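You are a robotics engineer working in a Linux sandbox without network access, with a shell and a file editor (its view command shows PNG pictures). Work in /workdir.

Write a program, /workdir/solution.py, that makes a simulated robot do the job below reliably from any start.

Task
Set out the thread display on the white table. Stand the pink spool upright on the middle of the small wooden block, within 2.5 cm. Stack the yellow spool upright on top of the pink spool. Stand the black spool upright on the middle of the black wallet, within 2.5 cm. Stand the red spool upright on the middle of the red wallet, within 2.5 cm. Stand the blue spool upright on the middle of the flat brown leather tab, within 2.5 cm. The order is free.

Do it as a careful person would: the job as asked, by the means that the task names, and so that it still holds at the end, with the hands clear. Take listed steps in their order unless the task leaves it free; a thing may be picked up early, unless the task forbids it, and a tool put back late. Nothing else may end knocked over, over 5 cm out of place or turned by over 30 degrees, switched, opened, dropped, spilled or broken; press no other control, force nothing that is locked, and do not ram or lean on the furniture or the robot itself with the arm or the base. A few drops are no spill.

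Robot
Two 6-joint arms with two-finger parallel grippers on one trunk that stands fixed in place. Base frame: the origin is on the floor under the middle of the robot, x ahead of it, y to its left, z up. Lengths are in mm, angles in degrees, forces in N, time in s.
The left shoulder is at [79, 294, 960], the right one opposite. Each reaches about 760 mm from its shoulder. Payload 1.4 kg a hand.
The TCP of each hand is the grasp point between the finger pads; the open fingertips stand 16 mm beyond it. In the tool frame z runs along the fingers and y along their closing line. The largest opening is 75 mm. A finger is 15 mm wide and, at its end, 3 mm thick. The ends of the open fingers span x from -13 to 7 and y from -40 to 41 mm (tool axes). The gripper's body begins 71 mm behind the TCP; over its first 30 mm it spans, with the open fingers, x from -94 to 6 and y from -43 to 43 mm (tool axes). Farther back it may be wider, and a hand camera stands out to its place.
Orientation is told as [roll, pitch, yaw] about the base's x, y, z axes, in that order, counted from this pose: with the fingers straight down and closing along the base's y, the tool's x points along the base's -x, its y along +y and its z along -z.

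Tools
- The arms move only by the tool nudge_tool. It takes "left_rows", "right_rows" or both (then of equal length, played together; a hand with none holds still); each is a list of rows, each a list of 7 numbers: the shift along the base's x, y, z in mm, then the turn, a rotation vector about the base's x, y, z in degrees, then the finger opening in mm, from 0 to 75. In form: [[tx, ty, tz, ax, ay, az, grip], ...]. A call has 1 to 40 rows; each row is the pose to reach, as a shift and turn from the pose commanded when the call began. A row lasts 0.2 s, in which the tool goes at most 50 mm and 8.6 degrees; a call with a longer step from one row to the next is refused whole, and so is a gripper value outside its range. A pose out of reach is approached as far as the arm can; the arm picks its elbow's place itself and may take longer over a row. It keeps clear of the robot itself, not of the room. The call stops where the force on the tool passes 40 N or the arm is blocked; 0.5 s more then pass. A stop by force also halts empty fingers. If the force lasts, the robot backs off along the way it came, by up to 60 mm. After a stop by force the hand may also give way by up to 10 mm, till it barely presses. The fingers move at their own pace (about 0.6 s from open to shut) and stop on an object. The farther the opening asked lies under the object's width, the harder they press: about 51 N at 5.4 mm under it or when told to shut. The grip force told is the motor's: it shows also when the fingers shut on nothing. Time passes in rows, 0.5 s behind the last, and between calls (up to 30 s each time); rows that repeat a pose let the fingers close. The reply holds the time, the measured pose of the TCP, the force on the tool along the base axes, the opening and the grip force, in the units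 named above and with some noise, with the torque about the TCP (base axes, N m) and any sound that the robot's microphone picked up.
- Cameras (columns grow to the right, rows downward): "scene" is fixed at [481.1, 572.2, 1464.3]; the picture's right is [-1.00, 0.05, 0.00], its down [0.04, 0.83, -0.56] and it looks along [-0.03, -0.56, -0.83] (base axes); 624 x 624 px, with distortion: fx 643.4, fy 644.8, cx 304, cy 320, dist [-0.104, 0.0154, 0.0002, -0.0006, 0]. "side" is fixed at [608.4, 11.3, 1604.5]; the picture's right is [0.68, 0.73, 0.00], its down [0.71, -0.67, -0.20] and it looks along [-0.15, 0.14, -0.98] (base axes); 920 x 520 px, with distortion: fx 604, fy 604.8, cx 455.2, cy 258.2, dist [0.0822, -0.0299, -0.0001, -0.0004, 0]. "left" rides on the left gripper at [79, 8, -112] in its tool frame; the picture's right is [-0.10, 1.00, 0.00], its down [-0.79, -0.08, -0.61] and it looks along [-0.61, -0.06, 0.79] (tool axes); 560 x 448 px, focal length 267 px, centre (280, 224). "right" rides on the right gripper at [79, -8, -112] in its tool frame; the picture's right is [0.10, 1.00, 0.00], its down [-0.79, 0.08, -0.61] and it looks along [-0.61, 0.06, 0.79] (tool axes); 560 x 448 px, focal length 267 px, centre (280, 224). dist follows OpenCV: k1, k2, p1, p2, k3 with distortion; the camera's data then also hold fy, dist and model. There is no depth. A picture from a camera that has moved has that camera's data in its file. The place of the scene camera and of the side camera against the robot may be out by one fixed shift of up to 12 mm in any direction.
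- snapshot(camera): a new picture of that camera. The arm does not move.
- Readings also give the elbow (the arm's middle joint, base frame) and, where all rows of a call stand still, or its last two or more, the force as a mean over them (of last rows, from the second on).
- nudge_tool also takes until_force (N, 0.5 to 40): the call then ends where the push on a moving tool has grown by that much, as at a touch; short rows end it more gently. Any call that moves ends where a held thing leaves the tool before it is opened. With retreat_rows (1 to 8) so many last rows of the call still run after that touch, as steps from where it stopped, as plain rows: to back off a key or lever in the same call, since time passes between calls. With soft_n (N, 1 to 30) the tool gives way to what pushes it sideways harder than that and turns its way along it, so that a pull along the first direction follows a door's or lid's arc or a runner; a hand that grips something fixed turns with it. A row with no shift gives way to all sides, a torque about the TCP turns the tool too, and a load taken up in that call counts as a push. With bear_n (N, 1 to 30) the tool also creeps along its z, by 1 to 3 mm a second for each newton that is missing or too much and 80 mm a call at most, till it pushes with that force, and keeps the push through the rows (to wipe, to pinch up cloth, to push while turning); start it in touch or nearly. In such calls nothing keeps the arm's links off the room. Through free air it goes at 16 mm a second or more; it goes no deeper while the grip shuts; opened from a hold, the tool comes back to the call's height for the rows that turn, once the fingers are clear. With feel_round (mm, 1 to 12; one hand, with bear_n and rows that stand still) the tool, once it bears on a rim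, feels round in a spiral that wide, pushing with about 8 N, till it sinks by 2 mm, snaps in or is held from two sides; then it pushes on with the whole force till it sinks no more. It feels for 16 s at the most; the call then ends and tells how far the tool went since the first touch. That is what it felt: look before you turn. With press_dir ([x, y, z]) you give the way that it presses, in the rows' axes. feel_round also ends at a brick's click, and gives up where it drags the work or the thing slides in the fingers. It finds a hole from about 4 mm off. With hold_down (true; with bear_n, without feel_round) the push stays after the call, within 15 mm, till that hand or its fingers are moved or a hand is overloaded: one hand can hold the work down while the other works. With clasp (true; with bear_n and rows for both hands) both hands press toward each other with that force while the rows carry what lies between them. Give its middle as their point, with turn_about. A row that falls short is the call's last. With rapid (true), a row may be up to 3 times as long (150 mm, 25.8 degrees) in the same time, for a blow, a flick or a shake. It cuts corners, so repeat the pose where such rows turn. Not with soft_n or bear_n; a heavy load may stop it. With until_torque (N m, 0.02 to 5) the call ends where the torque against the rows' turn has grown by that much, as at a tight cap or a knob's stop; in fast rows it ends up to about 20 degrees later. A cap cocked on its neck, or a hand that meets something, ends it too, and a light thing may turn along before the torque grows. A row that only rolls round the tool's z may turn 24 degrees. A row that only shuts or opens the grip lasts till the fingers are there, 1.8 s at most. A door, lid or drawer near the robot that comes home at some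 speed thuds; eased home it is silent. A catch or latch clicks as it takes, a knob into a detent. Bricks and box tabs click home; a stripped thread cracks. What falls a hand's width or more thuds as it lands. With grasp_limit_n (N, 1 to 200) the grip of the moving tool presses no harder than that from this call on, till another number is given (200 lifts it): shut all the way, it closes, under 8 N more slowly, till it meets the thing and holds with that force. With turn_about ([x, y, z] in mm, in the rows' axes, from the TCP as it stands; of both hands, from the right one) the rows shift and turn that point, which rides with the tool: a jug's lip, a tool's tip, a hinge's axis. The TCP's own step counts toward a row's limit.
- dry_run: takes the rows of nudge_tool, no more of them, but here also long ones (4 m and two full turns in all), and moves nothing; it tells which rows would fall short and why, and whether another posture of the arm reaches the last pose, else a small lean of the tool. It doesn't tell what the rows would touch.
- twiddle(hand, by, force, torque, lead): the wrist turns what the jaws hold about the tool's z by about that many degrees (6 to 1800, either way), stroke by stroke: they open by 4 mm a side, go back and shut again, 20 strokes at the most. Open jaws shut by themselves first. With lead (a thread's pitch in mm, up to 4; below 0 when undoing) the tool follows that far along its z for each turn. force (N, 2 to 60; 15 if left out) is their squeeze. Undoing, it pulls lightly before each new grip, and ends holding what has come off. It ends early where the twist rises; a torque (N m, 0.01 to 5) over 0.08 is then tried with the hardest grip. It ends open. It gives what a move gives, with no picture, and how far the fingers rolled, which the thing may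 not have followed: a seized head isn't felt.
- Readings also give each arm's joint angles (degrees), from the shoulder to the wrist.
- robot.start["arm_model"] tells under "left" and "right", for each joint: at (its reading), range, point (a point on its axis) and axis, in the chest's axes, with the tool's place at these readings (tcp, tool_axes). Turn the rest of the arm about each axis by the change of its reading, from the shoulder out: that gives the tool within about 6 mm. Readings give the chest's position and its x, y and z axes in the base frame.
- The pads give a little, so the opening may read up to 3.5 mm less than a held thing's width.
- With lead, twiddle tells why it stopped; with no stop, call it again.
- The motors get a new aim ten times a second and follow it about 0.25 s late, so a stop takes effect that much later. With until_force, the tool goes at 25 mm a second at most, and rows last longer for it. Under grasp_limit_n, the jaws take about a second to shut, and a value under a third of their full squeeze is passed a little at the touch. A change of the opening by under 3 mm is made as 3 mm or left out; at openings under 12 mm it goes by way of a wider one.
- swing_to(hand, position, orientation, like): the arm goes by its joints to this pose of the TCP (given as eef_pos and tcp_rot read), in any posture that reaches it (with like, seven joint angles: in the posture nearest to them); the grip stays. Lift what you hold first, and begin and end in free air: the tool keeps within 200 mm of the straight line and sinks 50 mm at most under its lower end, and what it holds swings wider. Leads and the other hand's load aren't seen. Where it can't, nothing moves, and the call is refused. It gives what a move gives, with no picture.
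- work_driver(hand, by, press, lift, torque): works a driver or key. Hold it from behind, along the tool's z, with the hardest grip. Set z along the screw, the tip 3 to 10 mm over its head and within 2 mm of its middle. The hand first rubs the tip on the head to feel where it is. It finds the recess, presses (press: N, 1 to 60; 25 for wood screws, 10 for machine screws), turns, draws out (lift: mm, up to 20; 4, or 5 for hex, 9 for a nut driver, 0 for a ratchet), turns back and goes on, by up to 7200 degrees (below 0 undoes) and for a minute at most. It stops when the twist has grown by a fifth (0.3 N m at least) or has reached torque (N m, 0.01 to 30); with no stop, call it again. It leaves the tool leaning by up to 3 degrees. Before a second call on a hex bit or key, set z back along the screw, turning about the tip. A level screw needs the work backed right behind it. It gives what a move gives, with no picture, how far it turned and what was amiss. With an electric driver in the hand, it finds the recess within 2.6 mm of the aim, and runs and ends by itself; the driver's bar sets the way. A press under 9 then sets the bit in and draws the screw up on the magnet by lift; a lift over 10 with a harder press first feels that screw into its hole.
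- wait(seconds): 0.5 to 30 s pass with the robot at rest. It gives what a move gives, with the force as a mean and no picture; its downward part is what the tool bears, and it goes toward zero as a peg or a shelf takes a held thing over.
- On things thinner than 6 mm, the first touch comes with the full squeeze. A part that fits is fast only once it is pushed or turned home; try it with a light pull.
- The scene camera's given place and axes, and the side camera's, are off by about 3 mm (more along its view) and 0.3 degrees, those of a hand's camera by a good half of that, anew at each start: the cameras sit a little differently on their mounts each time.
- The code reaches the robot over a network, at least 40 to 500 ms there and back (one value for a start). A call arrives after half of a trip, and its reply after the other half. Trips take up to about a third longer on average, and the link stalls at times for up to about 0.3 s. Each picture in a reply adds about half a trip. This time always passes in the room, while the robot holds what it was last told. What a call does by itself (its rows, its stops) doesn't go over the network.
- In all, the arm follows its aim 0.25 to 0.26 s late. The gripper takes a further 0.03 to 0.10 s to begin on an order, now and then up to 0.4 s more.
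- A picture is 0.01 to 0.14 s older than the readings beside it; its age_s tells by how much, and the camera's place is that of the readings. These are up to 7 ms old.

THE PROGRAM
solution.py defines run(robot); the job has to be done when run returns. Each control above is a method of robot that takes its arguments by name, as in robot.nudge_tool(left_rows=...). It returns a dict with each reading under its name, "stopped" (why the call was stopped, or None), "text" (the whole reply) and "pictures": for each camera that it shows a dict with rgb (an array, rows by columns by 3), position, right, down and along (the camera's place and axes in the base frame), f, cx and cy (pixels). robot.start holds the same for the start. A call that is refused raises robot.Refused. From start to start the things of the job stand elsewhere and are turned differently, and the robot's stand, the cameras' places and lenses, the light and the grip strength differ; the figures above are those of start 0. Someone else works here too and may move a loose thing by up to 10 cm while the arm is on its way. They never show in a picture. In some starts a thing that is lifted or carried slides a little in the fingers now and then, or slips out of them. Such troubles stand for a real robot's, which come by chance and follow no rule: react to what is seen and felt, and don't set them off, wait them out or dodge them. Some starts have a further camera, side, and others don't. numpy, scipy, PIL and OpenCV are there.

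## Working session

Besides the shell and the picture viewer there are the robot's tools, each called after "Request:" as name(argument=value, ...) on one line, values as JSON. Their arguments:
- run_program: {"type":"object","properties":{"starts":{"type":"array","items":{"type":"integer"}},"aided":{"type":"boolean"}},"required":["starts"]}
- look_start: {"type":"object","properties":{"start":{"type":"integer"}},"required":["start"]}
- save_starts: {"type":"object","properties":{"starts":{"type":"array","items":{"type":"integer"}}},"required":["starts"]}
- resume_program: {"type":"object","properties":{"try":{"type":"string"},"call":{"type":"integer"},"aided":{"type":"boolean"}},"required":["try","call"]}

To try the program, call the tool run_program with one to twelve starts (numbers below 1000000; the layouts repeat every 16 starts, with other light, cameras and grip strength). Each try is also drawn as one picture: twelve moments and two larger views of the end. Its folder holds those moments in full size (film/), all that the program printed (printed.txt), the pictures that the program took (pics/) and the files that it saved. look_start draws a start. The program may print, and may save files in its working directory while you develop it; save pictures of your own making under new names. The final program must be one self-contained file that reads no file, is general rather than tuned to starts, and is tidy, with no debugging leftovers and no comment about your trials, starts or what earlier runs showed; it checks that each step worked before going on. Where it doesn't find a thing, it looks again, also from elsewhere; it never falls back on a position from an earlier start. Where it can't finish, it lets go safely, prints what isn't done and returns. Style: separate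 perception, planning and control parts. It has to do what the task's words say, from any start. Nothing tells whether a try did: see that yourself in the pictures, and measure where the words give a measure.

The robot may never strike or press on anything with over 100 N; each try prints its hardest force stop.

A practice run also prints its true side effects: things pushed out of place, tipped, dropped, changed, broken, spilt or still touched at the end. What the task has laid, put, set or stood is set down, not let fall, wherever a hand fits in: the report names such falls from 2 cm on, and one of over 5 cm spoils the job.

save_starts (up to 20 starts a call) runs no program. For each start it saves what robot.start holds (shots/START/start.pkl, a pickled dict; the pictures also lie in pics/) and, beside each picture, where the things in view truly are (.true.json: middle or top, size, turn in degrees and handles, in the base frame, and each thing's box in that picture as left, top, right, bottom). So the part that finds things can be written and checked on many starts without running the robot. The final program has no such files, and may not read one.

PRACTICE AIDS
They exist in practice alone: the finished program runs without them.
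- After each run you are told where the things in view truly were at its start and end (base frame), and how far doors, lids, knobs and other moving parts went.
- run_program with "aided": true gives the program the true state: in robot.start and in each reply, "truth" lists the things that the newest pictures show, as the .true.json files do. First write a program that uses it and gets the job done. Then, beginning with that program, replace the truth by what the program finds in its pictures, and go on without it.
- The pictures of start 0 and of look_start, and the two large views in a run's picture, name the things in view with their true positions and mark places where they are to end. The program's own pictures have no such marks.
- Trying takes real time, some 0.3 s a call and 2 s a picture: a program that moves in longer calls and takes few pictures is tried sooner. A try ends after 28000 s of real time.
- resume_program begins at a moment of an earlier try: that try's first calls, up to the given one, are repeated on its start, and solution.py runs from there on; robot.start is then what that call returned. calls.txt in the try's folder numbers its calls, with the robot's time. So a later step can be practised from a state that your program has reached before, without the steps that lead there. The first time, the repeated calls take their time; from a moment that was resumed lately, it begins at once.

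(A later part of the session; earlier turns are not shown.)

```bash
cd /workdir/dev && cat p1_base.py
```

```text
"""Sets out the thread display: five spools onto a block, two wallets and a leather tab.

Perception fits shape models of the things to the pictures and, with them, corrects the places of
the cameras and the readings of the arms. Planning chooses a hand and a grasp that reach both ends
of a move with room to spare. Control carries the move out and checks each step by sight and grip.

Lengths are in mm and angles in radians. Poses are 4 x 4 matrices in the table frame: the base
frame raised to the table top. A thing's origin is the middle of its foot.
"""
import itertools
from collections import namedtuple

import cv2
import numpy as np
from scipy.spatial.transform import Rotation

SIDES = ("left", "right")
OTHER = {"left": "right", "right": "left"}
GOALS = {"red spool": "red wallet", "black spool": "black wallet", "blue spool": "leather tab",
         "pink spool": "wooden block", "yellow spool": "pink spool"}
GOAL_RADIUS = 22.0
STACK_RADIUS = 8.0
TABLE_GUESS = 650.0
WORK_AREA = np.array([[280.0, -520.0], [920.0, 520.0]])
DEGREE = np.pi / 180
UP = np.array([0.0, 0.0, 1.0])
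FINGERS_DOWN = np.diag([-1.0, 1.0, -1.0])


# ==================================================================================================
# Geometry: poses, the arms and the shapes of the things
# ==================================================================================================

def unit(vectors):
    return vectors / (np.linalg.norm(vectors, axis=-1, keepdims=True) + 1e-12)


def ramp(values, zero_at, one_at):
    return np.clip((values - zero_at) / (one_at - zero_at), 0, 1)


def turn(rotation_vectors):
    return Rotation.from_rotvec(rotation_vectors).as_matrix()


def about(axis, angles):
    """Rotation matrices about the x (0), y (1) or z (2) axis."""
    return turn(np.multiply.outer(angles, np.eye(3)[axis]))


def make_pose(position=(0, 0, 0), axes=np.eye(3)):
    position = np.asarray(position, float)
    pose = np.zeros(np.broadcast_shapes(position.shape[:-1], axes.shape[:-2]) + (4, 4))
    pose[..., :3, :3], pose[..., :3, 3], pose[..., 3, 3] = axes, position, 1
    return pose


def place_points(pose, points):
    return points @ np.swapaxes(pose[..., :3, :3], -1, -2) + pose[..., None, :3, 3]


def displaced(pose, step):
    """The pose shifted by step[:3] and turned about its own origin by step[3:]."""
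    return make_pose(pose[..., :3, 3] + step[..., :3], turn(step[..., 3:]) @ pose[..., :3, :3])


def displacement(start, end):
    """The step that takes start to end."""
    rotation = end[..., :3, :3] @ np.swapaxes(start[..., :3, :3], -1, -2)
    return np.concatenate([end[..., :3, 3] - start[..., :3, 3],
                           Rotation.from_matrix(rotation).as_rotvec()], axis=-1)


def raised(pose, height):
    return make_pose(height * UP) @ pose


def tilt(pose):
    return np.arccos(np.clip(pose[2, 2], -1, 1))


def is_lying(pose):
    return tilt(pose) > 45 * DEGREE


def corners(xs, ys, zs):
    return np.array(list(itertools.product(xs, ys, zs)), float)


def hand_parts(side, opening):
    """Convex parts of a hand in the tool frame: the two fingers first, then body, wrist, camera."""
    gap, across = opening / 2, 9 if side == "left" else -9
    finger = np.vstack([corners([-11, 5], [gap, gap + 3], [16]),
                        corners([-50, 6], [gap, gap + 26], [-66])])
    camera = corners(*[[-12, 12]] * 3) @ about(1, -38 * DEGREE).T + [87.5, across, -123]
    return [finger, finger * [1, -1, 1],
            corners([-94, 6], [-gap - 26, gap + 26], [-101, -66]),
            corners([-94, -45], [-gap - 15, gap + 15], [-66, -50]),
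            corners([-115, -14], [-35, 35], [-230, -101]),
            corners([-15, 80], [across - 5, across + 5], [-135, -120]),
            camera]


class Chain:
    """The six turning joints of an arm, in the base frame; works on many postures at once."""

    MOVING = [0, 1, 3, 4, 5, 6]
    STRAIGHTEST_ELBOW = 27 * DEGREE

    def __init__(self, start, side):
        model = start["arm_model"][side]
        chest = make_pose(start["chest position"], np.array(start["chest axes"]).T)
        self.zero = np.radians(model["at"])[self.MOVING]
        self.low, self.high = np.radians(model["range"])[self.MOVING].T
        self.low[2] = max(self.low[2], self.STRAIGHTEST_ELBOW)
        self.points = place_points(chest, np.array(model["point"]))[self.MOVING]
        self.axes = unit(np.array(model["axis"])[self.MOVING] @ chest[:3, :3].T)
        tool_axes = Rotation.from_matrix(np.array(model["tool_axes"]).T).as_matrix()
        self.tool = chest @ make_pose(model["tcp"], tool_axes)

    def forward(self, joints):
        """The tool's pose, and a point on and the direction of each joint's axis."""
        link = np.broadcast_to(np.eye(4), joints.shape[:-1] + (4, 4))
        points, axes = [], []
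        for k, (point, axis) in enumerate(zip(self.points, self.axes)):
            points.append(link[..., :3, :3] @ point + link[..., :3, 3])
            axes.append(link[..., :3, :3] @ axis)
            rotation = turn(np.multiply.outer(joints[..., k] - self.zero[k], axis))
            link = link @ make_pose(point - rotation @ point, rotation)
        return link @ self.tool, np.stack(points, -2), np.stack(axes, -2)

    def inverse(self, poses, seed, low=-np.inf, high=np.inf):
        """Joint angles between low and high for the poses, and by how much they fall short."""
        joints = np.broadcast_to(seed, poses.shape[:-2] + (6,)).copy()
        lever = np.array([1, 1, 1, 200, 200, 200])
        for _ in range(30):
            tool, points, axes = self.forward(joints)
            error = displacement(tool, poses) * lever
            slopes = np.concatenate([np.cross(axes, tool[..., None, :3, 3] - points), axes], -1) * lever
            normal = slopes @ np.swapaxes(slopes, -1, -2) + 20 * np.eye(6)
            step = np.linalg.solve(normal, slopes @ error[..., None])[..., 0]
            step /= np.maximum(1, np.abs(step).max(-1, keepdims=True) / 0.35)
            before, joints = joints, np.clip(joints + step, low, high)
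            if np.abs(joints - before).max() < 1e-4:
                break
        return joints, np.linalg.norm(error, axis=-1)

    def bearing(self, point):
        """The direction from the shoulder to a point, about the vertical."""
        return np.arctan2(point[..., 1] - self.points[0, 1], point[..., 0] - self.points[0, 0])


class Spool:
    """A cylinder of coloured thread between two white flanges, alike at both ends."""

    radius, thread_radius, height, flange = 15.0, 14.0, 56.0, 3.8
    breadth, roughness = 36.0, 0.2
    LYING = make_pose([height / 2, 0, radius], about(1, -np.pi / 2))
    END_FOR_END = make_pose(height * UP, about(0, np.pi))

    def __init__(self, paint):
        self.paint = paint
        angles = np.linspace(0, 2 * np.pi, 16, endpoint=False)
        rim = self.radius * np.stack([np.cos(angles), np.sin(angles), 0 * angles], 1)
        self.hull = np.vstack([rim, rim + self.height * UP])

    def distance(self, points):
        outside = np.stack([np.hypot(points[..., 0], points[..., 1]) - self.radius,
                            np.abs(points[..., 2] - self.height / 2) - self.height / 2], -1)
        return np.linalg.norm(np.maximum(outside, 0), axis=-1) + np.minimum(outside.max(-1), 0)

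    def outline(self, eye):
        """Points round the thread as seen from eye, in order, with tangents and outward directions."""
        reach = max(np.hypot(eye[0], eye[1]), self.radius + 1)
        bearing, limb = np.arctan2(eye[1], eye[0]), np.arccos(self.thread_radius / reach)
        overhang = np.sqrt(self.radius ** 2 - self.thread_radius ** 2) / reach
        low = self.flange + 1.5 + overhang * max(0, -eye[2])
        high = self.height - self.flange - 1.5 - overhang * max(0, eye[2] - self.height)
        pieces = []
        for way, level in ((1, self.height - self.flange), (-1, self.flange)):
            radial = about(2, bearing + way * limb * np.linspace(-0.85, 0.85, 9))[:, :, 0]
            radius = self.radius if way * (eye[2] - level) > 0 else self.thread_radius
            pieces.append((level * UP + radius * radial, np.cross(UP, radial), way * UP))
            if high > low:
                radial = about(2, bearing + way * limb)[:, 0]
                levels = np.linspace(low, high, 12)[::-way, None]
                pieces.append((levels * UP + self.thread_radius * radial, UP, radial))
        return [np.vstack(part) for part in zip(*(np.broadcast_arrays(*p) for p in pieces))]

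    def postures(self):
        """Sets of ways to rest, the likelier first, each with the thing's middle over the origin."""
        return [np.eye(4)[None], make_pose(axes=about(2, np.arange(8) * np.pi / 8)) @ self.LYING]


class Slab:
    """A box with rounded edges."""

    def __init__(self, paint, size, rounding, roughness):
        self.paint, self.size, self.height = paint, np.array(size, float), size[2]
        self.breadth, self.rounding, self.roughness = np.sqrt(size[0] * size[1]), rounding, roughness
        self.hull = corners([-0.5, 0.5], [-0.5, 0.5], [0, 1]) * self.size
        self.core = corners(*[[-0.5, 0.5]] * 3) * (self.size - 0.8 * rounding) + self.height / 2 * UP

    def distance(self, points):
        outside = np.abs(points - self.height / 2 * UP) - self.size / 2
        return np.linalg.norm(np.maximum(outside, 0), axis=-1) + np.minimum(outside.max(-1), 0)

    def outline(self, eye):
        """Points on the silhouette as seen from eye, with tangents and outward directions."""
        core, middle, axes = self.size / 2 - self.rounding, self.height / 2 * UP, np.eye(3)
        eye = eye - middle
        pieces = []
        for k, a, b in itertools.product(range(3), (-1, 1), (-1, 1)):
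            i, j, count = (k + 1) % 3, (k + 2) % 3, round(core[k] / 4)
            if count and (a * eye[i] > core[i]) != (b * eye[j] > core[j]):
                edge = a * core[i] * axes[i] + b * core[j] * axes[j]
                outward = unit(np.cross(axes[k], eye - edge))
                outward *= np.sign(outward @ edge)
                along = np.linspace(-0.95, 0.95, count)[:, None] * core[k] * axes[k]
                pieces.append((middle + edge + self.rounding * outward + along, axes[k], outward))
        return [np.vstack(part) for part in zip(*(np.broadcast_arrays(*p) for p in pieces))]

    def postures(self):
        """Sets of ways to rest, each with the thing's middle over the origin."""
        return [make_pose(axes=about(2, np.arange(12) * np.pi / 12))]


SHAPES = {"wooden block": Slab("wood", (130, 120, 90), 3.3, 0.6),
          "red wallet": Slab("red", (110, 85, 23), 7.2, 1.0),
          "black wallet": Slab("black", (110, 85, 23), 7.2, 1.4),
          "leather tab": Slab("leather", (40, 100, 3), 0, 0.4),
          **{name: Spool(name.split()[0]) for name in GOALS}}


def middle_of(name, pose):
    return pose[..., :3, 3] + SHAPES[name].height / 2 * pose[..., :3, 2]


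def top_of(name, pose):
    return pose[..., :3, 3] + SHAPES[name].height * pose[..., :3, 2]
```

```bash
cd /workdir/dev && cat p4_ctrl.py dbg_tail.py
```

```text
# ==================================================================================================
# Control
# ==================================================================================================

class Setback(Exception):
    """A step did not go as planned: the job backs off, looks afresh and goes on from there."""


def miss(pose, aim):
    """How far a pose is off its aim, counting a degree as a millimetre."""
    step = displacement(pose, aim)
    return max(np.linalg.norm(step[:3]), np.linalg.norm(step[3:]) / DEGREE)


class Hand:
    """Takes one arm through postures, making up for the friction in its joints."""

    MOST_ROWS, MOST_STRAIN = 39, 30.0

    def __init__(self, robot, world, side):
        self.robot, self.world, self.side, self.chain = robot, world, side, world.chains[side]
        self.command, self.lead, self.opening = world.joints[side], np.zeros(6), 75.0

    def follow(self, legs, pace):
        """Goes along legs of postures, at up to pace mm a row."""
        path = np.vstack([self._timed(leg, pace) for leg in legs])
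        for first in range(0, len(path), self.MOST_ROWS):
            self._play(path[first:first + self.MOST_ROWS])

    def grip(self, opening):
        self.opening = opening
        self._send(np.zeros((2, 6)))

    def is_holding(self):
        return abs(self.world.openings[self.side] - (2 * Spool.radius - 2)) < 5

    def _timed(self, leg, pace):
        """One posture for each row, easing in and out; a nearly straight elbow has to bend slowly."""
        tools = self.chain.forward(leg)[0]
        steps, bends = displacement(tools[:-1], tools[1:]), np.abs(np.diff(leg, axis=0)) / DEGREE
        rows = np.max([np.linalg.norm(steps[:, :3], axis=1) / pace,
                       np.linalg.norm(steps[:, 3:], axis=1) / DEGREE / (pace / 6), bends.max(1) / 6,
                       bends[:, 2] / np.interp(leg[1:, 2] / DEGREE, [32, 45, 70], [0.6, 1.5, 6])], axis=0)
        times = np.append(0, np.cumsum(rows))
        shares = np.linspace(0, 1, int(1.5 * times[-1]) + 2)[1:]
        return np.column_stack([np.interp(times[-1] * shares ** 2 * (3 - 2 * shares), times, joint) for joint in leg.T])

    def _friction(self, joints):
        """How far each joint trails its command; the shoulder's share grows with the load on it."""
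        reach = np.linalg.norm((self.chain.forward(joints)[0][:3, 3] - self.chain.points[0])[:2])
        return 0.85 * np.radians([0.2, np.interp(reach, [350, 620], [0.52, 0.88]), 0.33, 0.32, 0.24, 0.2])

    def _play(self, path):
        previous = self.world.joints[self.side]
        offset, commands = self.command - previous - self.lead, [self.command]
        for joints in [*path, path[-1]]:
            friction = self._friction(joints)
            self.lead = np.clip(self.lead + 6 * (joints - previous), -friction, friction)
            commands.append(joints + offset + self.lead)
            previous = joints
        poses = self.chain.forward(np.array(commands))[0]
        self._send(displacement(poses[0], poses[1:]))
        self.command = commands[-1]
        self._check_strain()

    def _check_strain(self):
        """Eases off where the tool has stayed far behind its command."""
        reached = self.world.joints[self.side]
        strain = displacement(self.chain.forward(self.command)[0], self.chain.forward(reached)[0])
        if np.linalg.norm(strain[:3]) > self.MOST_STRAIN:
            self._send(np.outer(np.linspace(0.2, 1, 5), strain))
            self.command, self.lead = reached, np.zeros(6)
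            raise Setback(f"something is in the way of the {self.side} hand")

    def _send(self, steps):
        rows = [[*step[:3].tolist(), *np.degrees(step[3:]).tolist(), self.opening] for step in steps]
        try:
            reply = self.robot.nudge_tool(**{self.side + "_rows": rows})
        except self.robot.Refused as refusal:
            raise Setback(f"a move of the {self.side} hand was refused: {refusal}") from refusal
        self.world.take_readings(reply)
        trouble = reply["stopped"] or reply.get(self.side + " hand out of reach, approached as far as the arm can")
        if trouble:
            self.command, self.lead = self.world.joints[self.side], np.zeros(6)
            raise Setback(f"the {self.side} hand was stopped: {trouble}")


class Job:
    """Moves the spools one by one, looking before and after each step."""

    MOST_MOVES = 24
    FAST, CAREFUL, SLOW, GENTLE = 36, 26, 10, 4

    def __init__(self, robot):
        self.robot, self.world = robot, World(robot.start)
        self.planner = Planner(self.world)
        self.hands = {side: Hand(robot, self.world, side) for side in SIDES}
        self.deliveries, self.shaken = 0, False

    def run(self):
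        self.world.survey(self._views(self.robot.start["pictures"]))
        for _ in range(self.MOST_MOVES):
            if self.attempt(self.move_a_spool) is False:
                break
        else:
            for _ in range(3):
                if self.attempt(self.wind_up):
                    break
        self.report()

    def attempt(self, step):
        """Gives what the step gives, or None after a setback."""
        try:
            if self.shaken:
                self.shaken = False
                self.back_off()
            return step()
        except Setback as setback:
            print(f"Setback: {setback}.")
            self.shaken = True

    def move_a_spool(self):
        """Gives False when there is nothing more that can be done."""
        if not self.world.held:
            pick = self.choose()
            if pick is None:
                return False
            self.planner.note_try(pick)
            self.deliveries = 0
            self.take(pick)
        self.deliver(*self.world.held)
        return True

    def wind_up(self):
        for side in list(self.world.held):
            self.put_aside(side)
        self.take_stock(0)
        return True

    def report(self):
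        for name in self.planner.undone():
            print(f"Not done: the {name} does not stand on the {GOALS[name]}.")
        if not self.planner.undone():
            print("All five spools stand in their places.")

    # ---- looking

    def _views(self, pictures):
        return [self.world.view(camera, pictures[camera])
                for camera in [*self.world.fixed_cameras, *SIDES] if camera in pictures]

    def _shoot(self, cameras):
        return self._views({camera: self.robot.snapshot(camera=camera)["pictures"][camera] for camera in cameras})

    def survey(self):
        self.world.survey(self._shoot([*self.world.fixed_cameras, *SIDES]))

    def take_stock(self, variant):
        for side in sorted(SIDES, key=lambda side: -self.world.tool(side)[0, 3]):
            self.go(side, self.planner.lookout(side, variant), self.FAST)
        self.survey()

    def choose(self):
        """Finds the things from the lookouts and plans a move; looks from elsewhere if any is missing."""
        self.take_stock(0)
        if len(self.world.anchors) < len(SHAPES):
            for variant in (1, 2):
                self.take_stock(variant)
                if len(self.world.anchors) == len(SHAPES):
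                    break
            self.take_stock(0)
        return self.planner.next_pick()

    def look(self, side, watched):
        """Takes a close look with the hand's camera; the watched thing has to be where it is expected."""
        if side in self.world.held and not self.hands[side].is_holding():
            raise Setback(f"the {self.world.held[side].name} has left the hand")
        matches = self.world.look(*self._shoot([side]), watched)
        if watched and matches[watched].score < GOOD_MATCH and matches[watched].seen > 0.15:
            self.world.forget(watched)
            raise Setback(f"the {watched} is not where it was")

    # ---- moving

    def go(self, side, pose, pace):
        """Takes a hand over the things to a pose; the other hand makes way where it has to."""
        if miss(self.world.tool(side), pose) > 20:
            route = self.planner.route(side, pose)
            if self.planner.meets_other_arm(side, route):
                self.hands[OTHER[side]].follow(self.planner.route_aside(OTHER[side]), self.FAST)
            self.hands[side].follow(route, pace)

    def move(self, side, pose, pace):
        self.hands[side].follow([self.planner.line(side, self.world.joints[side], pose)], pace)

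    def rise(self, side, height):
        above = raised(self.world.tool(side), height)
        for _ in range(3):
            self.move(side, above, self.SLOW)
            if self.world.tool(side)[2, 3] > above[2, 3] - 9:
                return

    def home_in(self, side, watched, aim, within):
        """Moves to aim(), which follows from the estimate, and looks, till the hand is seen to be there."""
        for _ in range(4):
            for _ in range(4):
                if miss(self.world.tool(side), aim()) > 0.7 * within:
                    self.move(side, aim(), self.SLOW)
            self.look(side, watched)
            if miss(self.world.tool(side), aim()) < within:
                return
        if miss(self.world.tool(side), aim()) > 3 * within:
            raise Setback(f"the {side} hand does not get to its aim")

    def take(self, pick):
        world, hand, name, side = self.world, self.hands[pick.side], pick.name, pick.side
        print(f"Taking the {name} with the {side} hand.")

        def aim(height):
            return lambda: raised(world.pose(name) @ pick.on_spool, height)

        hand.opening = OPEN
        self.go(side, aim(75)(), self.FAST)
        self.look(side, name)
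        self.home_in(side, name, aim(45), 5)
        if is_lying(world.pose(name)):
            # From close by, a lying spool may show little but its white end.
            self.home_in(side, None, aim(12), 3)
            self.home_in(side, None, aim(0), 2.5)
        else:
            self.home_in(side, name, aim(0), 2.5)
        hand.grip(2 * Spool.radius + 8)
        hand.grip(2 * Spool.radius - 12)
        if not hand.is_holding():
            raise Setback(f"the fingers did not close on the {name}")
        world.grasp(side, name)
        self.rise(side, 12)
        self.look(side, None)

    def deliver(self, side):
        """Stands the held spool on its goal or, where that cannot be reached, on a free spot."""
        name, in_hand, _ = self.world.held[side]
        self.deliveries += 1
        place = self.planner.place(side, name, in_hand, self.planner.destination(name))
        if place.cost < NO_PLAN and self.deliveries < 5:
            self.stand(side, place)
        else:
            self.put_aside(side)

    def put_aside(self, side):
        name, in_hand, _ = self.world.held[side]
        self.stand(side, self.planner.place(side, name, in_hand, None))

    def stand(self, side, place):
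        world, (name, planned_hold, _) = self.world, self.world.held[side]
        print(f"Setting the {name} on the {place.base or 'table'}.")

        def target():
            return (world.pose(place.base) if place.base else np.eye(4)) @ place.on_base

        def aim(height):
            def tool():
                if miss(world.held[side].in_hand, planned_hold) > 12:
                    raise Setback(f"the {name} has slid in the fingers")
                return raised(target() @ np.linalg.inv(world.held[side].in_hand), height)
            return tool

        within = 2 if place.base in GOALS else 5
        self.go(side, aim(38)(), self.CAREFUL)
        self.look(side, place.base)
        self.home_in(side, place.base, aim(12), within)
        self.lower(side, place.base, target)
        if place.base and not self.planner.is_in_place(name, world.load_pose(side)):
            raise Setback(f"the {name} has come down off the middle")
        self.hands[side].grip(2 * Spool.radius + 6)
        world.release(side)
        self.planner.fallen.discard(name)
        self.hands[side].grip(OPEN)
        self.rise(side, 55)
        self.look(side, None)

    def lower(self, side, base, target):
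        """Lowers the held spool till it is seen to be down or, with the joints' friction taken up, sinks no more."""
        world, hull = self.world, SHAPES[self.world.held[side].name].hull

        def gap():
            return place_points(world.load_pose(side), hull)[:, 2].min() - place_points(target(), hull)[:, 2].min()

        for push in range(6):
            before = gap()
            depth = min(before - 0.5, 4.5 if push else np.inf)
            self.move(side, raised(world.tool(side), -depth), self.GENTLE)
            self.look(side, base)
            if gap() < 2.8 or (push and before - gap() < 0.3 * depth):
                break
        if gap() > 15:
            raise Setback("the spool does not come down")

    def back_off(self):
        """Keeps hold of a spool that is still in the hand and looks round; frees an empty hand."""
        for side, hand in self.hands.items():
            if side in self.world.held:
                self.rise(side, 30)
                if not hand.is_holding():
                    self.planner.fallen.add(self.world.held.pop(side).name)
            if side not in self.world.held and hand.opening < OPEN:
                hand.grip(OPEN)
        self.survey()


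def run(robot):
    Job(robot).run()


# ---- development recorder
import pickle as _pk, time as _tm, traceback as _tb
np.set_printoptions(suppress=True, precision=1, linewidth=200)
_T = []
def _p(*a): _T.append(' '.join(map(str, a)))
_print = print
def print(*a): _print(*a); _p(*a)
_ab = lambda k: k[:3] + k.split()[1][0]
class _Rec:
    def __init__(s, robot):
        s.r, s.start, s.Refused, s.log = robot, robot.start, robot.Refused, [('start', {}, robot.start)]
        if _DROP: s.start = {**s.start, 'pictures': {c: p for c, p in s.start['pictures'].items() if c != 'side'}}; s.log = [('start', {}, s.start)]
    def __getattr__(s, k):
        f = getattr(s.r, k)
        def g(**a):
            try: r = f(**a)
            except s.Refused as e:
                s.log.append((k, a, e)); raise
            s.log.append((k, a, r)); return r
        return g
def _trace(job):
    w = job.world; look = w.look; see = w.see_load; log = job.robot.log; survey = w.survey
    def a(view, watched):
        m = look(view, watched)
        _p('   [%d] %s tcp %s' % (len(log) - 1, view.camera, w.tool(view.camera)[:3, 3]), ' '.join('%s:%d/%d' % (_ab(k), 99 * x.score, 99 * x.seen) for k, x in m.items() if x.seen > 0.05))
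        return m
    def s(view):
        before = w.held[view.camera][1]; ok = see(view); d = displacement(before, w.held[view.camera][1])
        _p('      load', ok, d[:3], np.degrees(d[3:]), 'width', w.openings[view.camera]); return ok
    def sv(views):
        before = w.poses(); survey(views); now = w.poses()
        _p('   [%d] survey' % (len(log) - 1), 'missing', [_ab(k) for k in SHAPES if k not in now], 'new', {_ab(k): [*v[:3, 3].round().tolist(), round(tilt(v))] for k, v in now.items() if k not in before or np.linalg.norm((v - before[k])[:3, 3]) > 8})
    w.look, w.see_load, w.survey = a, s, sv
    take = job.take
    def t(p):
        tool = w.pose(p.name) @ p.on_spool
        _p('PICK cost %.1f pitch %.0f yaw %.0f' % (p.cost, np.degrees(np.arcsin(np.cross(tool[:3, 1], UP) @ tool[:3, 2])), np.degrees(np.arctan2(-tool[0, 1], tool[1, 1]))), 'table', w.mean[0].round(1))
        return take(p)
    job.take = t
    home = job.home_in
    def h(side, watched, aim, within):
        n = len(log); home(side, watched, aim, within); d = displacement(w.tool(side), aim())
        _p('      homed', len(log) - n, 'calls, miss', d[:3], np.degrees(d[3:]), 'elbow %.0f' % np.degrees(w.joints[side][2]))
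    job.home_in = h
    lower = job.lower
    def l(side, base, target):
        n = len(log); lower(side, base, target); p = w.load_pose(side)
        _p('      lowered', len(log) - n, 'calls, off target', (p - target())[:3, 3], 'tilt %.1f' % np.degrees(tilt(p)))
    job.lower = l
    _HOOK(job)
def _HOOK(job):
    rec = job.robot; rng = np.random.default_rng(abs(int(rec.start['pictures']['scene']['position'][0] * 100))); todo = set(rng.choice(list(GOALS), _SLIP, replace=False))
    tip = set(rng.choice(list(GOALS), _TIP, replace=False)); deliver = job.deliver; w = job.world
    def d(side):
        name, in_hand, _ = w.held[side]
        if name not in tip: return deliver(side)
        tip.discard(name); tool = w.tool(side); goal = w.pose(GOALS[name])[:3, 3]; N = 600
        spots = (tool[:3, 3] + rng.uniform(0, .8, (N, 1)) * (goal - tool[:3, 3]) + rng.normal(0, 25, (N, 3))) * [1, 1, 0] + np.outer(rng.uniform(45, 62, N), UP)
        tools = make_pose(spots, turn(rng.normal(0, .8, (N, 3))) @ tool[:3, :3]); loads = tools @ in_hand
        c = job.planner._cost(side, tools, name) + 99 * (np.abs(loads[:, 2, 2]) > .72) + 99 * (w.room(place_points(loads, SHAPES[name].hull), []).min(-1) < 20) + rng.uniform(0, 5, N)
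        _p('HOOK tips', name, c.min()); job.go(side, tools[c.argmin()], 20); job.hands[side].grip(50); job.rise(side, 40); job.hands[side].grip(18)
        raise Setback('test tip')
    job.deliver = d
    nudge = rec.__getattr__('nudge_tool')
    def n(**a):
        (key, rows), = a.items(); side = key[:-5]; load = job.world.held.get(side)
        if load and load.name in todo and len(rows) >= 9 and rows[-1][6] < 25:
            todo.discard(load.name); k = int(rng.integers(1, len(rows) - 3))
            nudge(**{key: rows[:k] + [[*r[:6], 50] for r in rows[k:k + 3]]})
            r = nudge(**{key: [[0] * 6 + [18]] * 2}); _p('HOOK let go of', load.name, k, len(rows))
            return {**r, 'stopped': 'test slip'}
        return nudge(**a)
    rec.nudge_tool = n
_DROP = False
_SLIP = _TIP = 0
def run(robot):
    rec = _Rec(robot); t = _tm.process_time()
    try:
        job = Job(rec); _trace(job); job.run()
        _p('END', {_ab(k): v[:3, 3].round().tolist() for k, v in job.world.poses().items()})
    except Exception:
        print(_tb.format_exc())
    print('cpu', round(_tm.process_time() - t), 'calls', len(rec.log))
    strip = lambda r: {**r, 'pictures': {c: {k: v for k, v in p.items() if k != 'rgb'} for c, p in r.get('pictures', {}).items()}} if isinstance(r, dict) else str(r)
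    _pk.dump([(k, a, strip(r)) for k, a, r in rec.log], open('log.pkl', 'wb')); open('trace.txt', 'w').write('\n'.join(_T) + '\n')
```

```bash
cd /workdir/dev && sed -n 1,380p p2_perc.py
```

```text
# ==================================================================================================
# Perception
# ==================================================================================================

# Hue and its half range in degrees, least and greatest saturation, least brightness.
PAINTS = {"blue": (223, 15, 0.37, 2, 0.12), "yellow": (44.5, 8, 0.48, 2, 0.25),
          "pink": (-1, 19, 0.11, 0.52, 0.3), "red": (1, 11, 0.42, 2, 0.15),
          "wood": (31.5, 5, 0.48, 2, 0.2), "leather": (22.5, 5, 0.41, 2, 0.15)}
GOOD_MATCH, SURE_MATCH = 0.55, 0.8
LEAST_SUPPORT, FIRM_SUPPORT = 0.12, 0.5
CELL = 4.0
GRID = np.stack(np.meshgrid(*(np.arange(*ends, CELL) for ends in WORK_AREA.T), 0, indexing="ij"), -1)[:, :, 0]
Match = namedtuple("Match", "score seen")
Load = namedtuple("Load", "name in_hand as_grasped")
Masks = namedtuple("Masks", "hidden backdrop alike")


def fill_hull(image, pixels):
    hull = cv2.convexHull(np.round(np.clip(pixels, -3000, 3000) * 8).astype(np.int32))
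    cv2.fillConvexPoly(image, hull, 1, cv2.LINE_8, 3)


def square(width):
    return np.ones((width, width), np.uint8)


def opened(mask, width):
    """The mask without its parts narrower than width."""
    return cv2.morphologyEx(mask.astype(np.uint8), cv2.MORPH_OPEN, square(width))


def sample(image, pixels):
    pixels = pixels.astype(np.float32)
    return cv2.remap(image, pixels[..., 0], pixels[..., 1], cv2.INTER_LINEAR,
                     borderMode=cv2.BORDER_REPLICATE)


def camera_pose(picture):
    axes = np.array([picture["right"], picture["down"], picture["along"]]).T
    return make_pose(picture["position"], Rotation.from_matrix(axes).as_matrix())


class View:
    """One picture with its camera model. Its pose, colours and hidden parts are set by the World."""

    def __init__(self, camera, picture):
        self.camera, self.raw = camera, picture["rgb"].astype(np.float32)
        self.given = self.pose = camera_pose(picture)
        self.focal = np.array([picture["f"], picture.get("fy", picture["f"])])
        self.centre = np.array([picture["cx"], picture["cy"]]) - 0.5
        self.distortion = picture.get("dist")
        self.size = np.array(self.raw.shape[1::-1])
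        self.hidden = np.zeros(self.raw.shape[:2], np.uint8)
        self.joints = self.rgb = self.light = self.hsv = None
        self.layers, self.tolerance = {}, 18

    @property
    def eye(self):
        return self.pose[:3, 3]

    def depth(self, points):
        return (points - self.eye) @ self.pose[:3, 2]

    def project(self, points):
        local = (points - self.eye) @ self.pose[:3, :3]
        flat = local[..., :2] / np.maximum(local[..., 2:], 5)
        if self.distortion is not None:
            k1, k2, p1, p2, k3 = self.distortion
            x, y = flat[..., 0], flat[..., 1]
            r2 = np.minimum(x * x + y * y, 1.5)
            gain = 1 + r2 * (k1 + r2 * (k2 + r2 * k3))
            flat = np.stack([x * gain + 2 * p1 * x * y + p2 * (r2 + 2 * x * x),
                             y * gain + 2 * p2 * x * y + p1 * (r2 + 2 * y * y)], -1)
        return flat * self.focal + self.centre

    def slopes(self, points):
        """Pixels moved per mm along each axis, as n x 2 x 3."""
        return np.stack([self.project(points + a / 2) - self.project(points - a / 2)
                         for a in np.eye(3)], -1)

    def at_height(self, pixel, height):
        """The point at that height which shows at the pixel; None if the ray does not get there."""
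        aim = np.array(pixel, float)
        for _ in range(4):
            ray = self.pose[:3, :3] @ np.append((aim - self.centre) / self.focal, 1)
            aim += pixel - self.project(self.eye + 100 * ray)
        if ray[2] > -0.05 or height > self.eye[2]:
            return None
        return self.eye + ray * (height - self.eye[2]) / ray[2]

    def inside(self, pixels):
        return ((pixels >= 1) & (pixels <= self.size - 2)).all(-1)

    def white_level(self):
        """The colour of the lit table top, from the bright part of the area before the robot."""
        spots = corners(np.arange(400, 800, 8), np.arange(-280, 280, 8), [0])
        pixels = self.project(spots)
        pixels = pixels[self.inside(pixels)].astype(int)
        colours = self.raw[pixels[:, 1], pixels[:, 0]] if len(pixels) > 200 else self.raw.reshape(-1, 3)
        brightness = colours.mean(1)
        level = np.percentile(brightness, 90)
        bright = colours[brightness > 0.6 * level]
        bright = bright[bright.max(1) <= max(249, np.percentile(bright.max(1), 10))]
        return level * np.median(bright / bright.mean(1, keepdims=True), axis=0)

    def balance(self, white):
        self.rgb = (self.raw / white).astype(np.float32)
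        self.light = self.rgb ** 2.2
        self.hsv = cv2.cvtColor(cv2.GaussianBlur(self.rgb, (0, 0), 0.7), cv2.COLOR_RGB2HSV)

    def layer(self, paint):
        """How much each pixel looks like the paint, from 0 to 1."""
        if paint not in self.layers:
            hue, saturation, value = cv2.split(self.hsv)
            if paint == "table":
                likeness = self._table_pixels()
            elif paint == "black":
                likeness = ramp(value, 0.42, 0.30) * ramp(saturation * value, 0.12, 0.07)
            elif paint == "white":
                paleness = self.rgb.min(2) + 0.05
                ridges = paleness / cv2.morphologyEx(cv2.blur(paleness, (2, 2)), cv2.MORPH_OPEN, square(7))
                likeness = np.maximum(ramp(value, 0.28, 0.40) * ramp(saturation, 0.32, 0.18), ramp(ridges, 1.25, 1.6))
            else:
                middle, spread, palest, richest, darkest = PAINTS[paint]
                if paint + " spool" in GOALS:
                    palest = np.maximum(palest * self._thread_richness(), 0.11)
                likeness = (ramp(np.abs((hue - middle + 180) % 360 - 180), 1.25 * spread, 0.8 * spread)
                            * ramp(saturation, 0.85 * palest, 1.15 * palest)
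                            * ramp(saturation, 1.1 * richest, 0.9 * richest)
                            * ramp(value, 0.7 * darkest, darkest))
            self.layers[paint] = likeness.astype(np.float32)
        return self.layers[paint]

    def _table_pixels(self):
        """Pale, smooth regions that reach the brightness of the white top somewhere."""
        _, saturation, value = cv2.split(cv2.cvtColor(cv2.GaussianBlur(self.rgb, (0, 0), 1.2), cv2.COLOR_RGB2HSV))
        slope = np.hypot(*np.gradient(np.log(value + 0.02)))
        smooth = ((saturation < 0.2) & (value > 0.4) & (slope < 0.03)).astype(np.uint8)
        count, labels = cv2.connectedComponents(smooth, connectivity=4)
        white = np.bincount(labels[value > 0.85], minlength=count) > 150
        white[0] = False
        return cv2.dilate(white[labels].astype(np.uint8), square(5))

    def _thread_richness(self):
        """The share of its saturation that upright thread keeps: seen steeply it mirrors the table."""
        flat = (np.indices(self.size).T - self.centre) / self.focal
        rays = unit(np.dstack([flat, np.ones(flat.shape[:2])])) @ self.pose[:3, :3].T
        return np.interp(np.hypot(rays[..., 0], rays[..., 1]), [0.25, 0.65], [0.55, 1])

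    def cover(self, mask, points):
        """Marks the picture of a convex body in the mask."""
        if self.depth(points).max() > 15:
            fill_hull(mask, self.project(points))

    def shows(self, name, pose):
        """Whether the thing would lie before the camera and at least partly in the picture."""
        hull = place_points(pose, SHAPES[name].hull)
        pixels = self.project(hull)
        return (self.depth(hull).min() > 25 and (pixels.max(0) > 0).all()
                and (pixels.min(0) < self.size).all())

    def outline(self, name, pose):
        """The thing's outline as points in space, their pixels, and outward normals in the picture."""
        points, tangents, outward = SHAPES[name].outline(pose[:3, :3].T @ (self.eye - pose[:3, 3]))
        points = place_points(pose, points)
        pixels = self.project(points)
        along, away = (self.project(points + 0.1 * d @ pose[:3, :3].T) - pixels for d in (tangents, outward))
        normals = unit(along)[:, ::-1] * [1, -1]
        return points, pixels, normals * np.sign((normals * away).sum(1, keepdims=True))


def match_region(view, name, pose, masks, radius):
    """Scores the thing's coloured region at each shift up to radius, as maps of score and share seen.

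    Paint is no sign before a thing of the same paint; white flanges are one before any painted thing.
    """
    shape = SHAPES[name]
    outline, hull = view.outline(name, pose)[1], view.project(place_points(pose, shape.hull))
    rim = int(np.clip(0.12 * np.ptp(hull, axis=0).min(), 3, 8))
    low = np.floor(np.maximum(hull.min(0), -radius - 60)).astype(int) - rim - 1
    high = np.ceil(np.minimum(hull.max(0), view.size + radius + 60)).astype(int) + rim + 2
    body, painted = np.zeros((2, *(high - low)[::-1]), np.uint8)
    if isinstance(shape, Spool):
        fill_hull(body, hull - low)
        cv2.fillPoly(painted, [np.round((outline - low) * 8).astype(np.int32)], 1, cv2.LINE_8, 3)
    else:
        fill_hull(painted, outline - low)
    body |= painted
    around, flanges = cv2.dilate(body, square(2 * rim + 1)) - body, body - painted
    painted = cv2.erode(painted, square(3))

    def window(image):
        shift = np.float32([[1, 0, radius - low[0]], [0, 1, radius - low[1]]])
        size = tuple(map(int, high - low + 2 * radius))
        return cv2.warpAffine(image, shift, size, flags=cv2.INTER_NEAREST).astype(np.float32)

    def sums(region, layer, among):
        """The layer's sum over the region and the region's area, both among the given pixels."""
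        return np.array([cv2.matchTemplate(image, region.astype(np.float32), cv2.TM_CCORR)
                         for image in (layer * among, among)])

    def share(found, region, if_unseen):
        doubt = 2 + 0.02 * region.sum()
        return (found[0] + doubt * if_unseen) / (found[1] + doubt)

    visible, paint = window(1 - masks.hidden), window(view.layer(shape.paint))
    plain = visible * (1 - cv2.dilate(window(masks.alike), square(5)))
    signs, strays, whole = sums(painted, paint, plain), sums(around, paint, plain), 1
    if isinstance(shape, Spool):
        white = window(view.layer("white"))
        near_white, backed = cv2.dilate(white, square(3)), visible * cv2.erode(window(masks.backdrop), square(7))
        clearness = ramp(np.linalg.norm(np.cross(pose[:3, 2], unit(view.eye - pose[:3, 3]))), 0.25, 0.45)
        whole = ((0.3 + 0.7 * ramp(share(sums(flanges, white, visible), flanges, 0.6), 0.1, 0.6))
                 * (1 - clearness * ramp(share(sums(painted, paint, visible), painted, 0.6), 0.6, 0.2)))
        signs, strays = clearness * signs, clearness * strays
        if backed.any():
            signs, strays = signs + 3 * sums(flanges, near_white, backed), strays + sums(around, white, backed)
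    score = share(signs, painted, 0.5) - 0.8 * share(strays, around, 0.2)
    return score * whole, np.clip(signs[1] / max(painted.sum(), 90), 0, 1)


def merit(score, seen):
    return (score - 0.3) * ramp(seen, 0, 0.6)


def best_shift(view, name, pose, masks, radius):
    """The shift in the picture at which the thing matches best, and that match."""
    score, seen = match_region(view, name, pose, masks, radius)
    row, column = np.unravel_index(merit(score, seen).argmax(), score.shape)
    return np.array([column, row]) - radius, Match(score[row, column], seen[row, column])


def find_edges(view, name, pose, masks, reach):
    """Seeks the paint's edge across the outline.

    Gives the outline's points with an edge, their normals, how far out the edge lies in pixels,
    and how many points were open to view.
    """
    points, pixels, normals = view.outline(name, pose)
    offsets = np.arange(-reach - 4, reach + 4.1, 0.5)
    probes = pixels[:, None] + offsets[:, None] * normals[:, None]
    sideways = (normals[:, ::-1] * [1, -1])[:, None]
    colour = sum(sample(view.light, probes + k * sideways) for k in (-1, 0, 1)) / 3
    paint = sample(view.layer(SHAPES[name].paint), probes)
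    own = np.zeros_like(masks.alike)
    view.cover(own, place_points(pose, SHAPES[name].hull))
    blocked = (sample(masks.hidden | (masks.alike > cv2.dilate(own, square(3))), probes) > 0) | ~view.inside(probes)
    spots, rows = np.arange(8, len(offsets) - 8), np.arange(len(points))
    drop = sum(paint[:, spots - k] - paint[:, spots + k] for k in (3, 4, 5, 6)) / 4
    drop *= ~(blocked[:, spots - 4] | blocked[:, spots] | blocked[:, spots + 4])
    sharpness = np.linalg.norm(colour[:, spots + 1] - colour[:, spots - 1], axis=2)
    best = (np.maximum(drop, 0) * np.sqrt(sharpness) * (1 - 0.3 * (offsets[spots] / reach) ** 2)).argmax(1)
    profile = colour[rows[:, None], spots[best, None] + np.arange(-5, 6)]
    inner, contrast = profile[:, :3].mean(1), profile[:, -3:].mean(1) - profile[:, :3].mean(1)
    strength = (contrast ** 2).sum(1) + 1e-9
    beyond = np.clip(((profile[:, 1:-1] - inner[:, None]) * contrast[:, None]).sum(2) / strength[:, None], 0, 1)
    misses = offsets[spots[best]] + 0.5 * (4.5 - beyond.sum(1))
    found = (drop[rows, best] > 0.45) & (strength > 0.001)
    return points[found], normals[found], misses[found], (found | ~blocked.any(1)).sum()


def edge_noise(view, name, points):
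    return 0.45 + SHAPES[name].roughness * view.focal[0] / view.depth(points)


def edge_agreement(view, name, pose, masks):
    """The share of the outline along which the picture has an edge of the thing's shape."""
    points, normals, misses, in_view = find_edges(view, name, pose, masks, 2)
    slack = np.column_stack([normals, np.ones(len(points))])
    misses = misses - slack @ np.linalg.solve(slack.T @ slack + 2 * np.eye(3), slack.T @ misses)
    return (1.5 + (np.abs(misses) < edge_noise(view, name, points)).sum()) / (3 + in_view)


def bare_share(view, point, masks):
    """The share of a ring on the table round the point that shows as bare top."""
    pixels = view.project(point * [1, 1, 0] + 32 * about(2, np.arange(24) * np.pi / 12)[:, :, 0])
    open_to_view = view.inside(pixels) & (sample(masks.hidden | masks.backdrop, pixels[None])[0] == 0)
    return (1 + sample(view.layer("table"), pixels[None])[0, open_to_view].sum()) / (2 + open_to_view.sum())


def edge_terms(view, name, pose, masks, reach):
    """Weighted equations rows @ step = misses for a step of the thing that puts it on its edges."""
    points, normals, misses, _ = find_edges(view, name, pose, masks, reach)
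    pull = (normals[:, :, None] * view.slopes(points)).sum(1)
    noise = edge_noise(view, name, points)
    weights = np.sqrt(min(1, 16 / max(len(points), 1)) / (1 + (misses / np.maximum(noise, reach / 3)) ** 2)) / noise
    return np.hstack([pull, np.cross(points - pose[:3, 3], pull)]) * weights[:, None], misses * weights


def fit_alone(view, name, pose, masks, freedom, radius):
    """Fits one thing in a view whose pose is taken as known; freedom's columns are its likely steps."""
    shift = best_shift(view, name, pose, masks, radius)[0]
    rows = view.slopes(middle_of(name, pose)) @ freedom[:3] / 2
    amounts = np.linalg.solve(rows.T @ rows + np.eye(freedom.shape[1]), rows.T @ shift / 2)
    for reach in (8, 6, 4, 3, 2, 2):
        rows, misses = edge_terms(view, name, displaced(pose, freedom @ amounts), masks, reach)
        rows = rows @ freedom
        amounts = amounts + np.linalg.solve(rows.T @ rows + np.eye(len(amounts)), rows.T @ misses - amounts)
    pose = displaced(pose, freedom @ amounts)
    return pose, best_shift(view, name, pose, masks, 1)[1] if view.shows(name, pose) else Match(0, 0)


class World:
    """Where things, cameras and hands truly are: one Gaussian estimate, updated picture by picture.

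    It holds the table's height, a correction of each fixed camera, for each arm the errors of its
    joint readings and of its tool, and for each thing a step from the pose where it was first seen.
    """

    JOINT_PLAY = 0.2 * DEGREE

    def __init__(self, start):
        self.chains = {side: Chain(start, side) for side in SIDES}
        self.fixed_cameras = {camera: picture["position"] - TABLE_GUESS * UP
                              for camera, picture in start["pictures"].items() if camera not in SIDES}
        spreads = {"table": [20.0]}
        spreads.update({camera: [6] * 3 + [0.3 * DEGREE] * 3 for camera in self.fixed_cameras})
        spreads.update({side: [*np.radians([1, 1.5, 2, 3, 2, 3]), 4, 4, 4, *[DEGREE] * 3] for side in SIDES})
        spreads.update({name: [1] * 6 for name in SHAPES})
        ends = np.cumsum([len(spread) for spread in spreads.values()])
        self.slots = {key: np.arange(end - len(spreads[key]), end) for key, end in zip(spreads, ends)}
        self.mean = np.zeros(ends[-1])
        self.covariance = np.diag(np.concatenate(list(spreads.values())) ** 2)
        self.anchors, self.whites, self.held = {}, {}, {}
        self.joints = {side: chain.zero for side, chain in self.chains.items()}
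        self.last_viewed = dict(self.joints)
        self.play, self.openings = dict.fromkeys(SIDES, 0.0), {}
        self.mounts = {side: np.linalg.inv(read_pose(start, side)) @ camera_pose(start["pictures"][side])
                       for side in SIDES}
        self.clutter = Clutter()
        self.take_readings(start)

    # ---- the hands

    def take_readings(self, reply):
        for side in SIDES:
            self._read_arm(side, read_pose(reply, side), np.radians(reply[side + "_joint angles"])[Chain.MOVING])
            self.openings[side] = reply[side + "_grip_width"]

    def _read_arm(self, side, pose, seed):
        joints = self.chains[side].inverse(pose, seed)[0]
        self.play[side] = np.clip(self.play[side] + joints[0] - self.joints[side][0],
                                  -self.JOINT_PLAY, self.JOINT_PLAY)
        self.joints[side] = joints

    def _arm_errors(self, side, state):
        """Joint errors, and the transforms that go before and after the chain to give the true tool."""
        errors = state[self.slots[side]]
        return (errors[:6] - self.play[side] * np.eye(6)[0],
                make_pose(-(TABLE_GUESS + state[0]) * UP), displaced(np.eye(4), errors[6:]))

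    def tool(self, side, joints=None, state=None):
        """The tool's true pose at these joint readings, by default the present ones."""
        offsets, before, after = self._arm_errors(side, self.mean if state is None else state)
        return before @ self.chains[side].forward((self.joints[side] if joints is None else joints) + offsets)[0] @ after

    def joints_for(self, side, poses, seed=None):
        """The joint readings that put the tool truly at the poses, and by how much they fall short."""
        offsets, before, after = self._arm_errors(side, self.mean)
        chain = self.chains[side]
        joints, short = chain.inverse(np.linalg.inv(before) @ poses @ np.linalg.inv(after),
                                      (self.joints[side] if seed is None else seed) + offsets,
                                      chain.low + offsets, chain.high + offsets)
        return joints - offsets, short

    def links(self, side, joints):
        """Shoulder, elbow and wrist of an arm."""
        offsets, before, _ = self._arm_errors(side, self.mean)
        return self.chains[side].forward(joints + offsets)[1][..., 1:4, :] + before[:3, 3]

    # ---- the things

    def pose(self, name):
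        return displaced(self.anchors[name], self.mean[self.slots[name]])

    def poses(self):
        return {name: self.pose(name) for name in self.anchors}

    def put(self, name, pose, spread):
        """Starts a thing afresh, resting at about this pose."""
```

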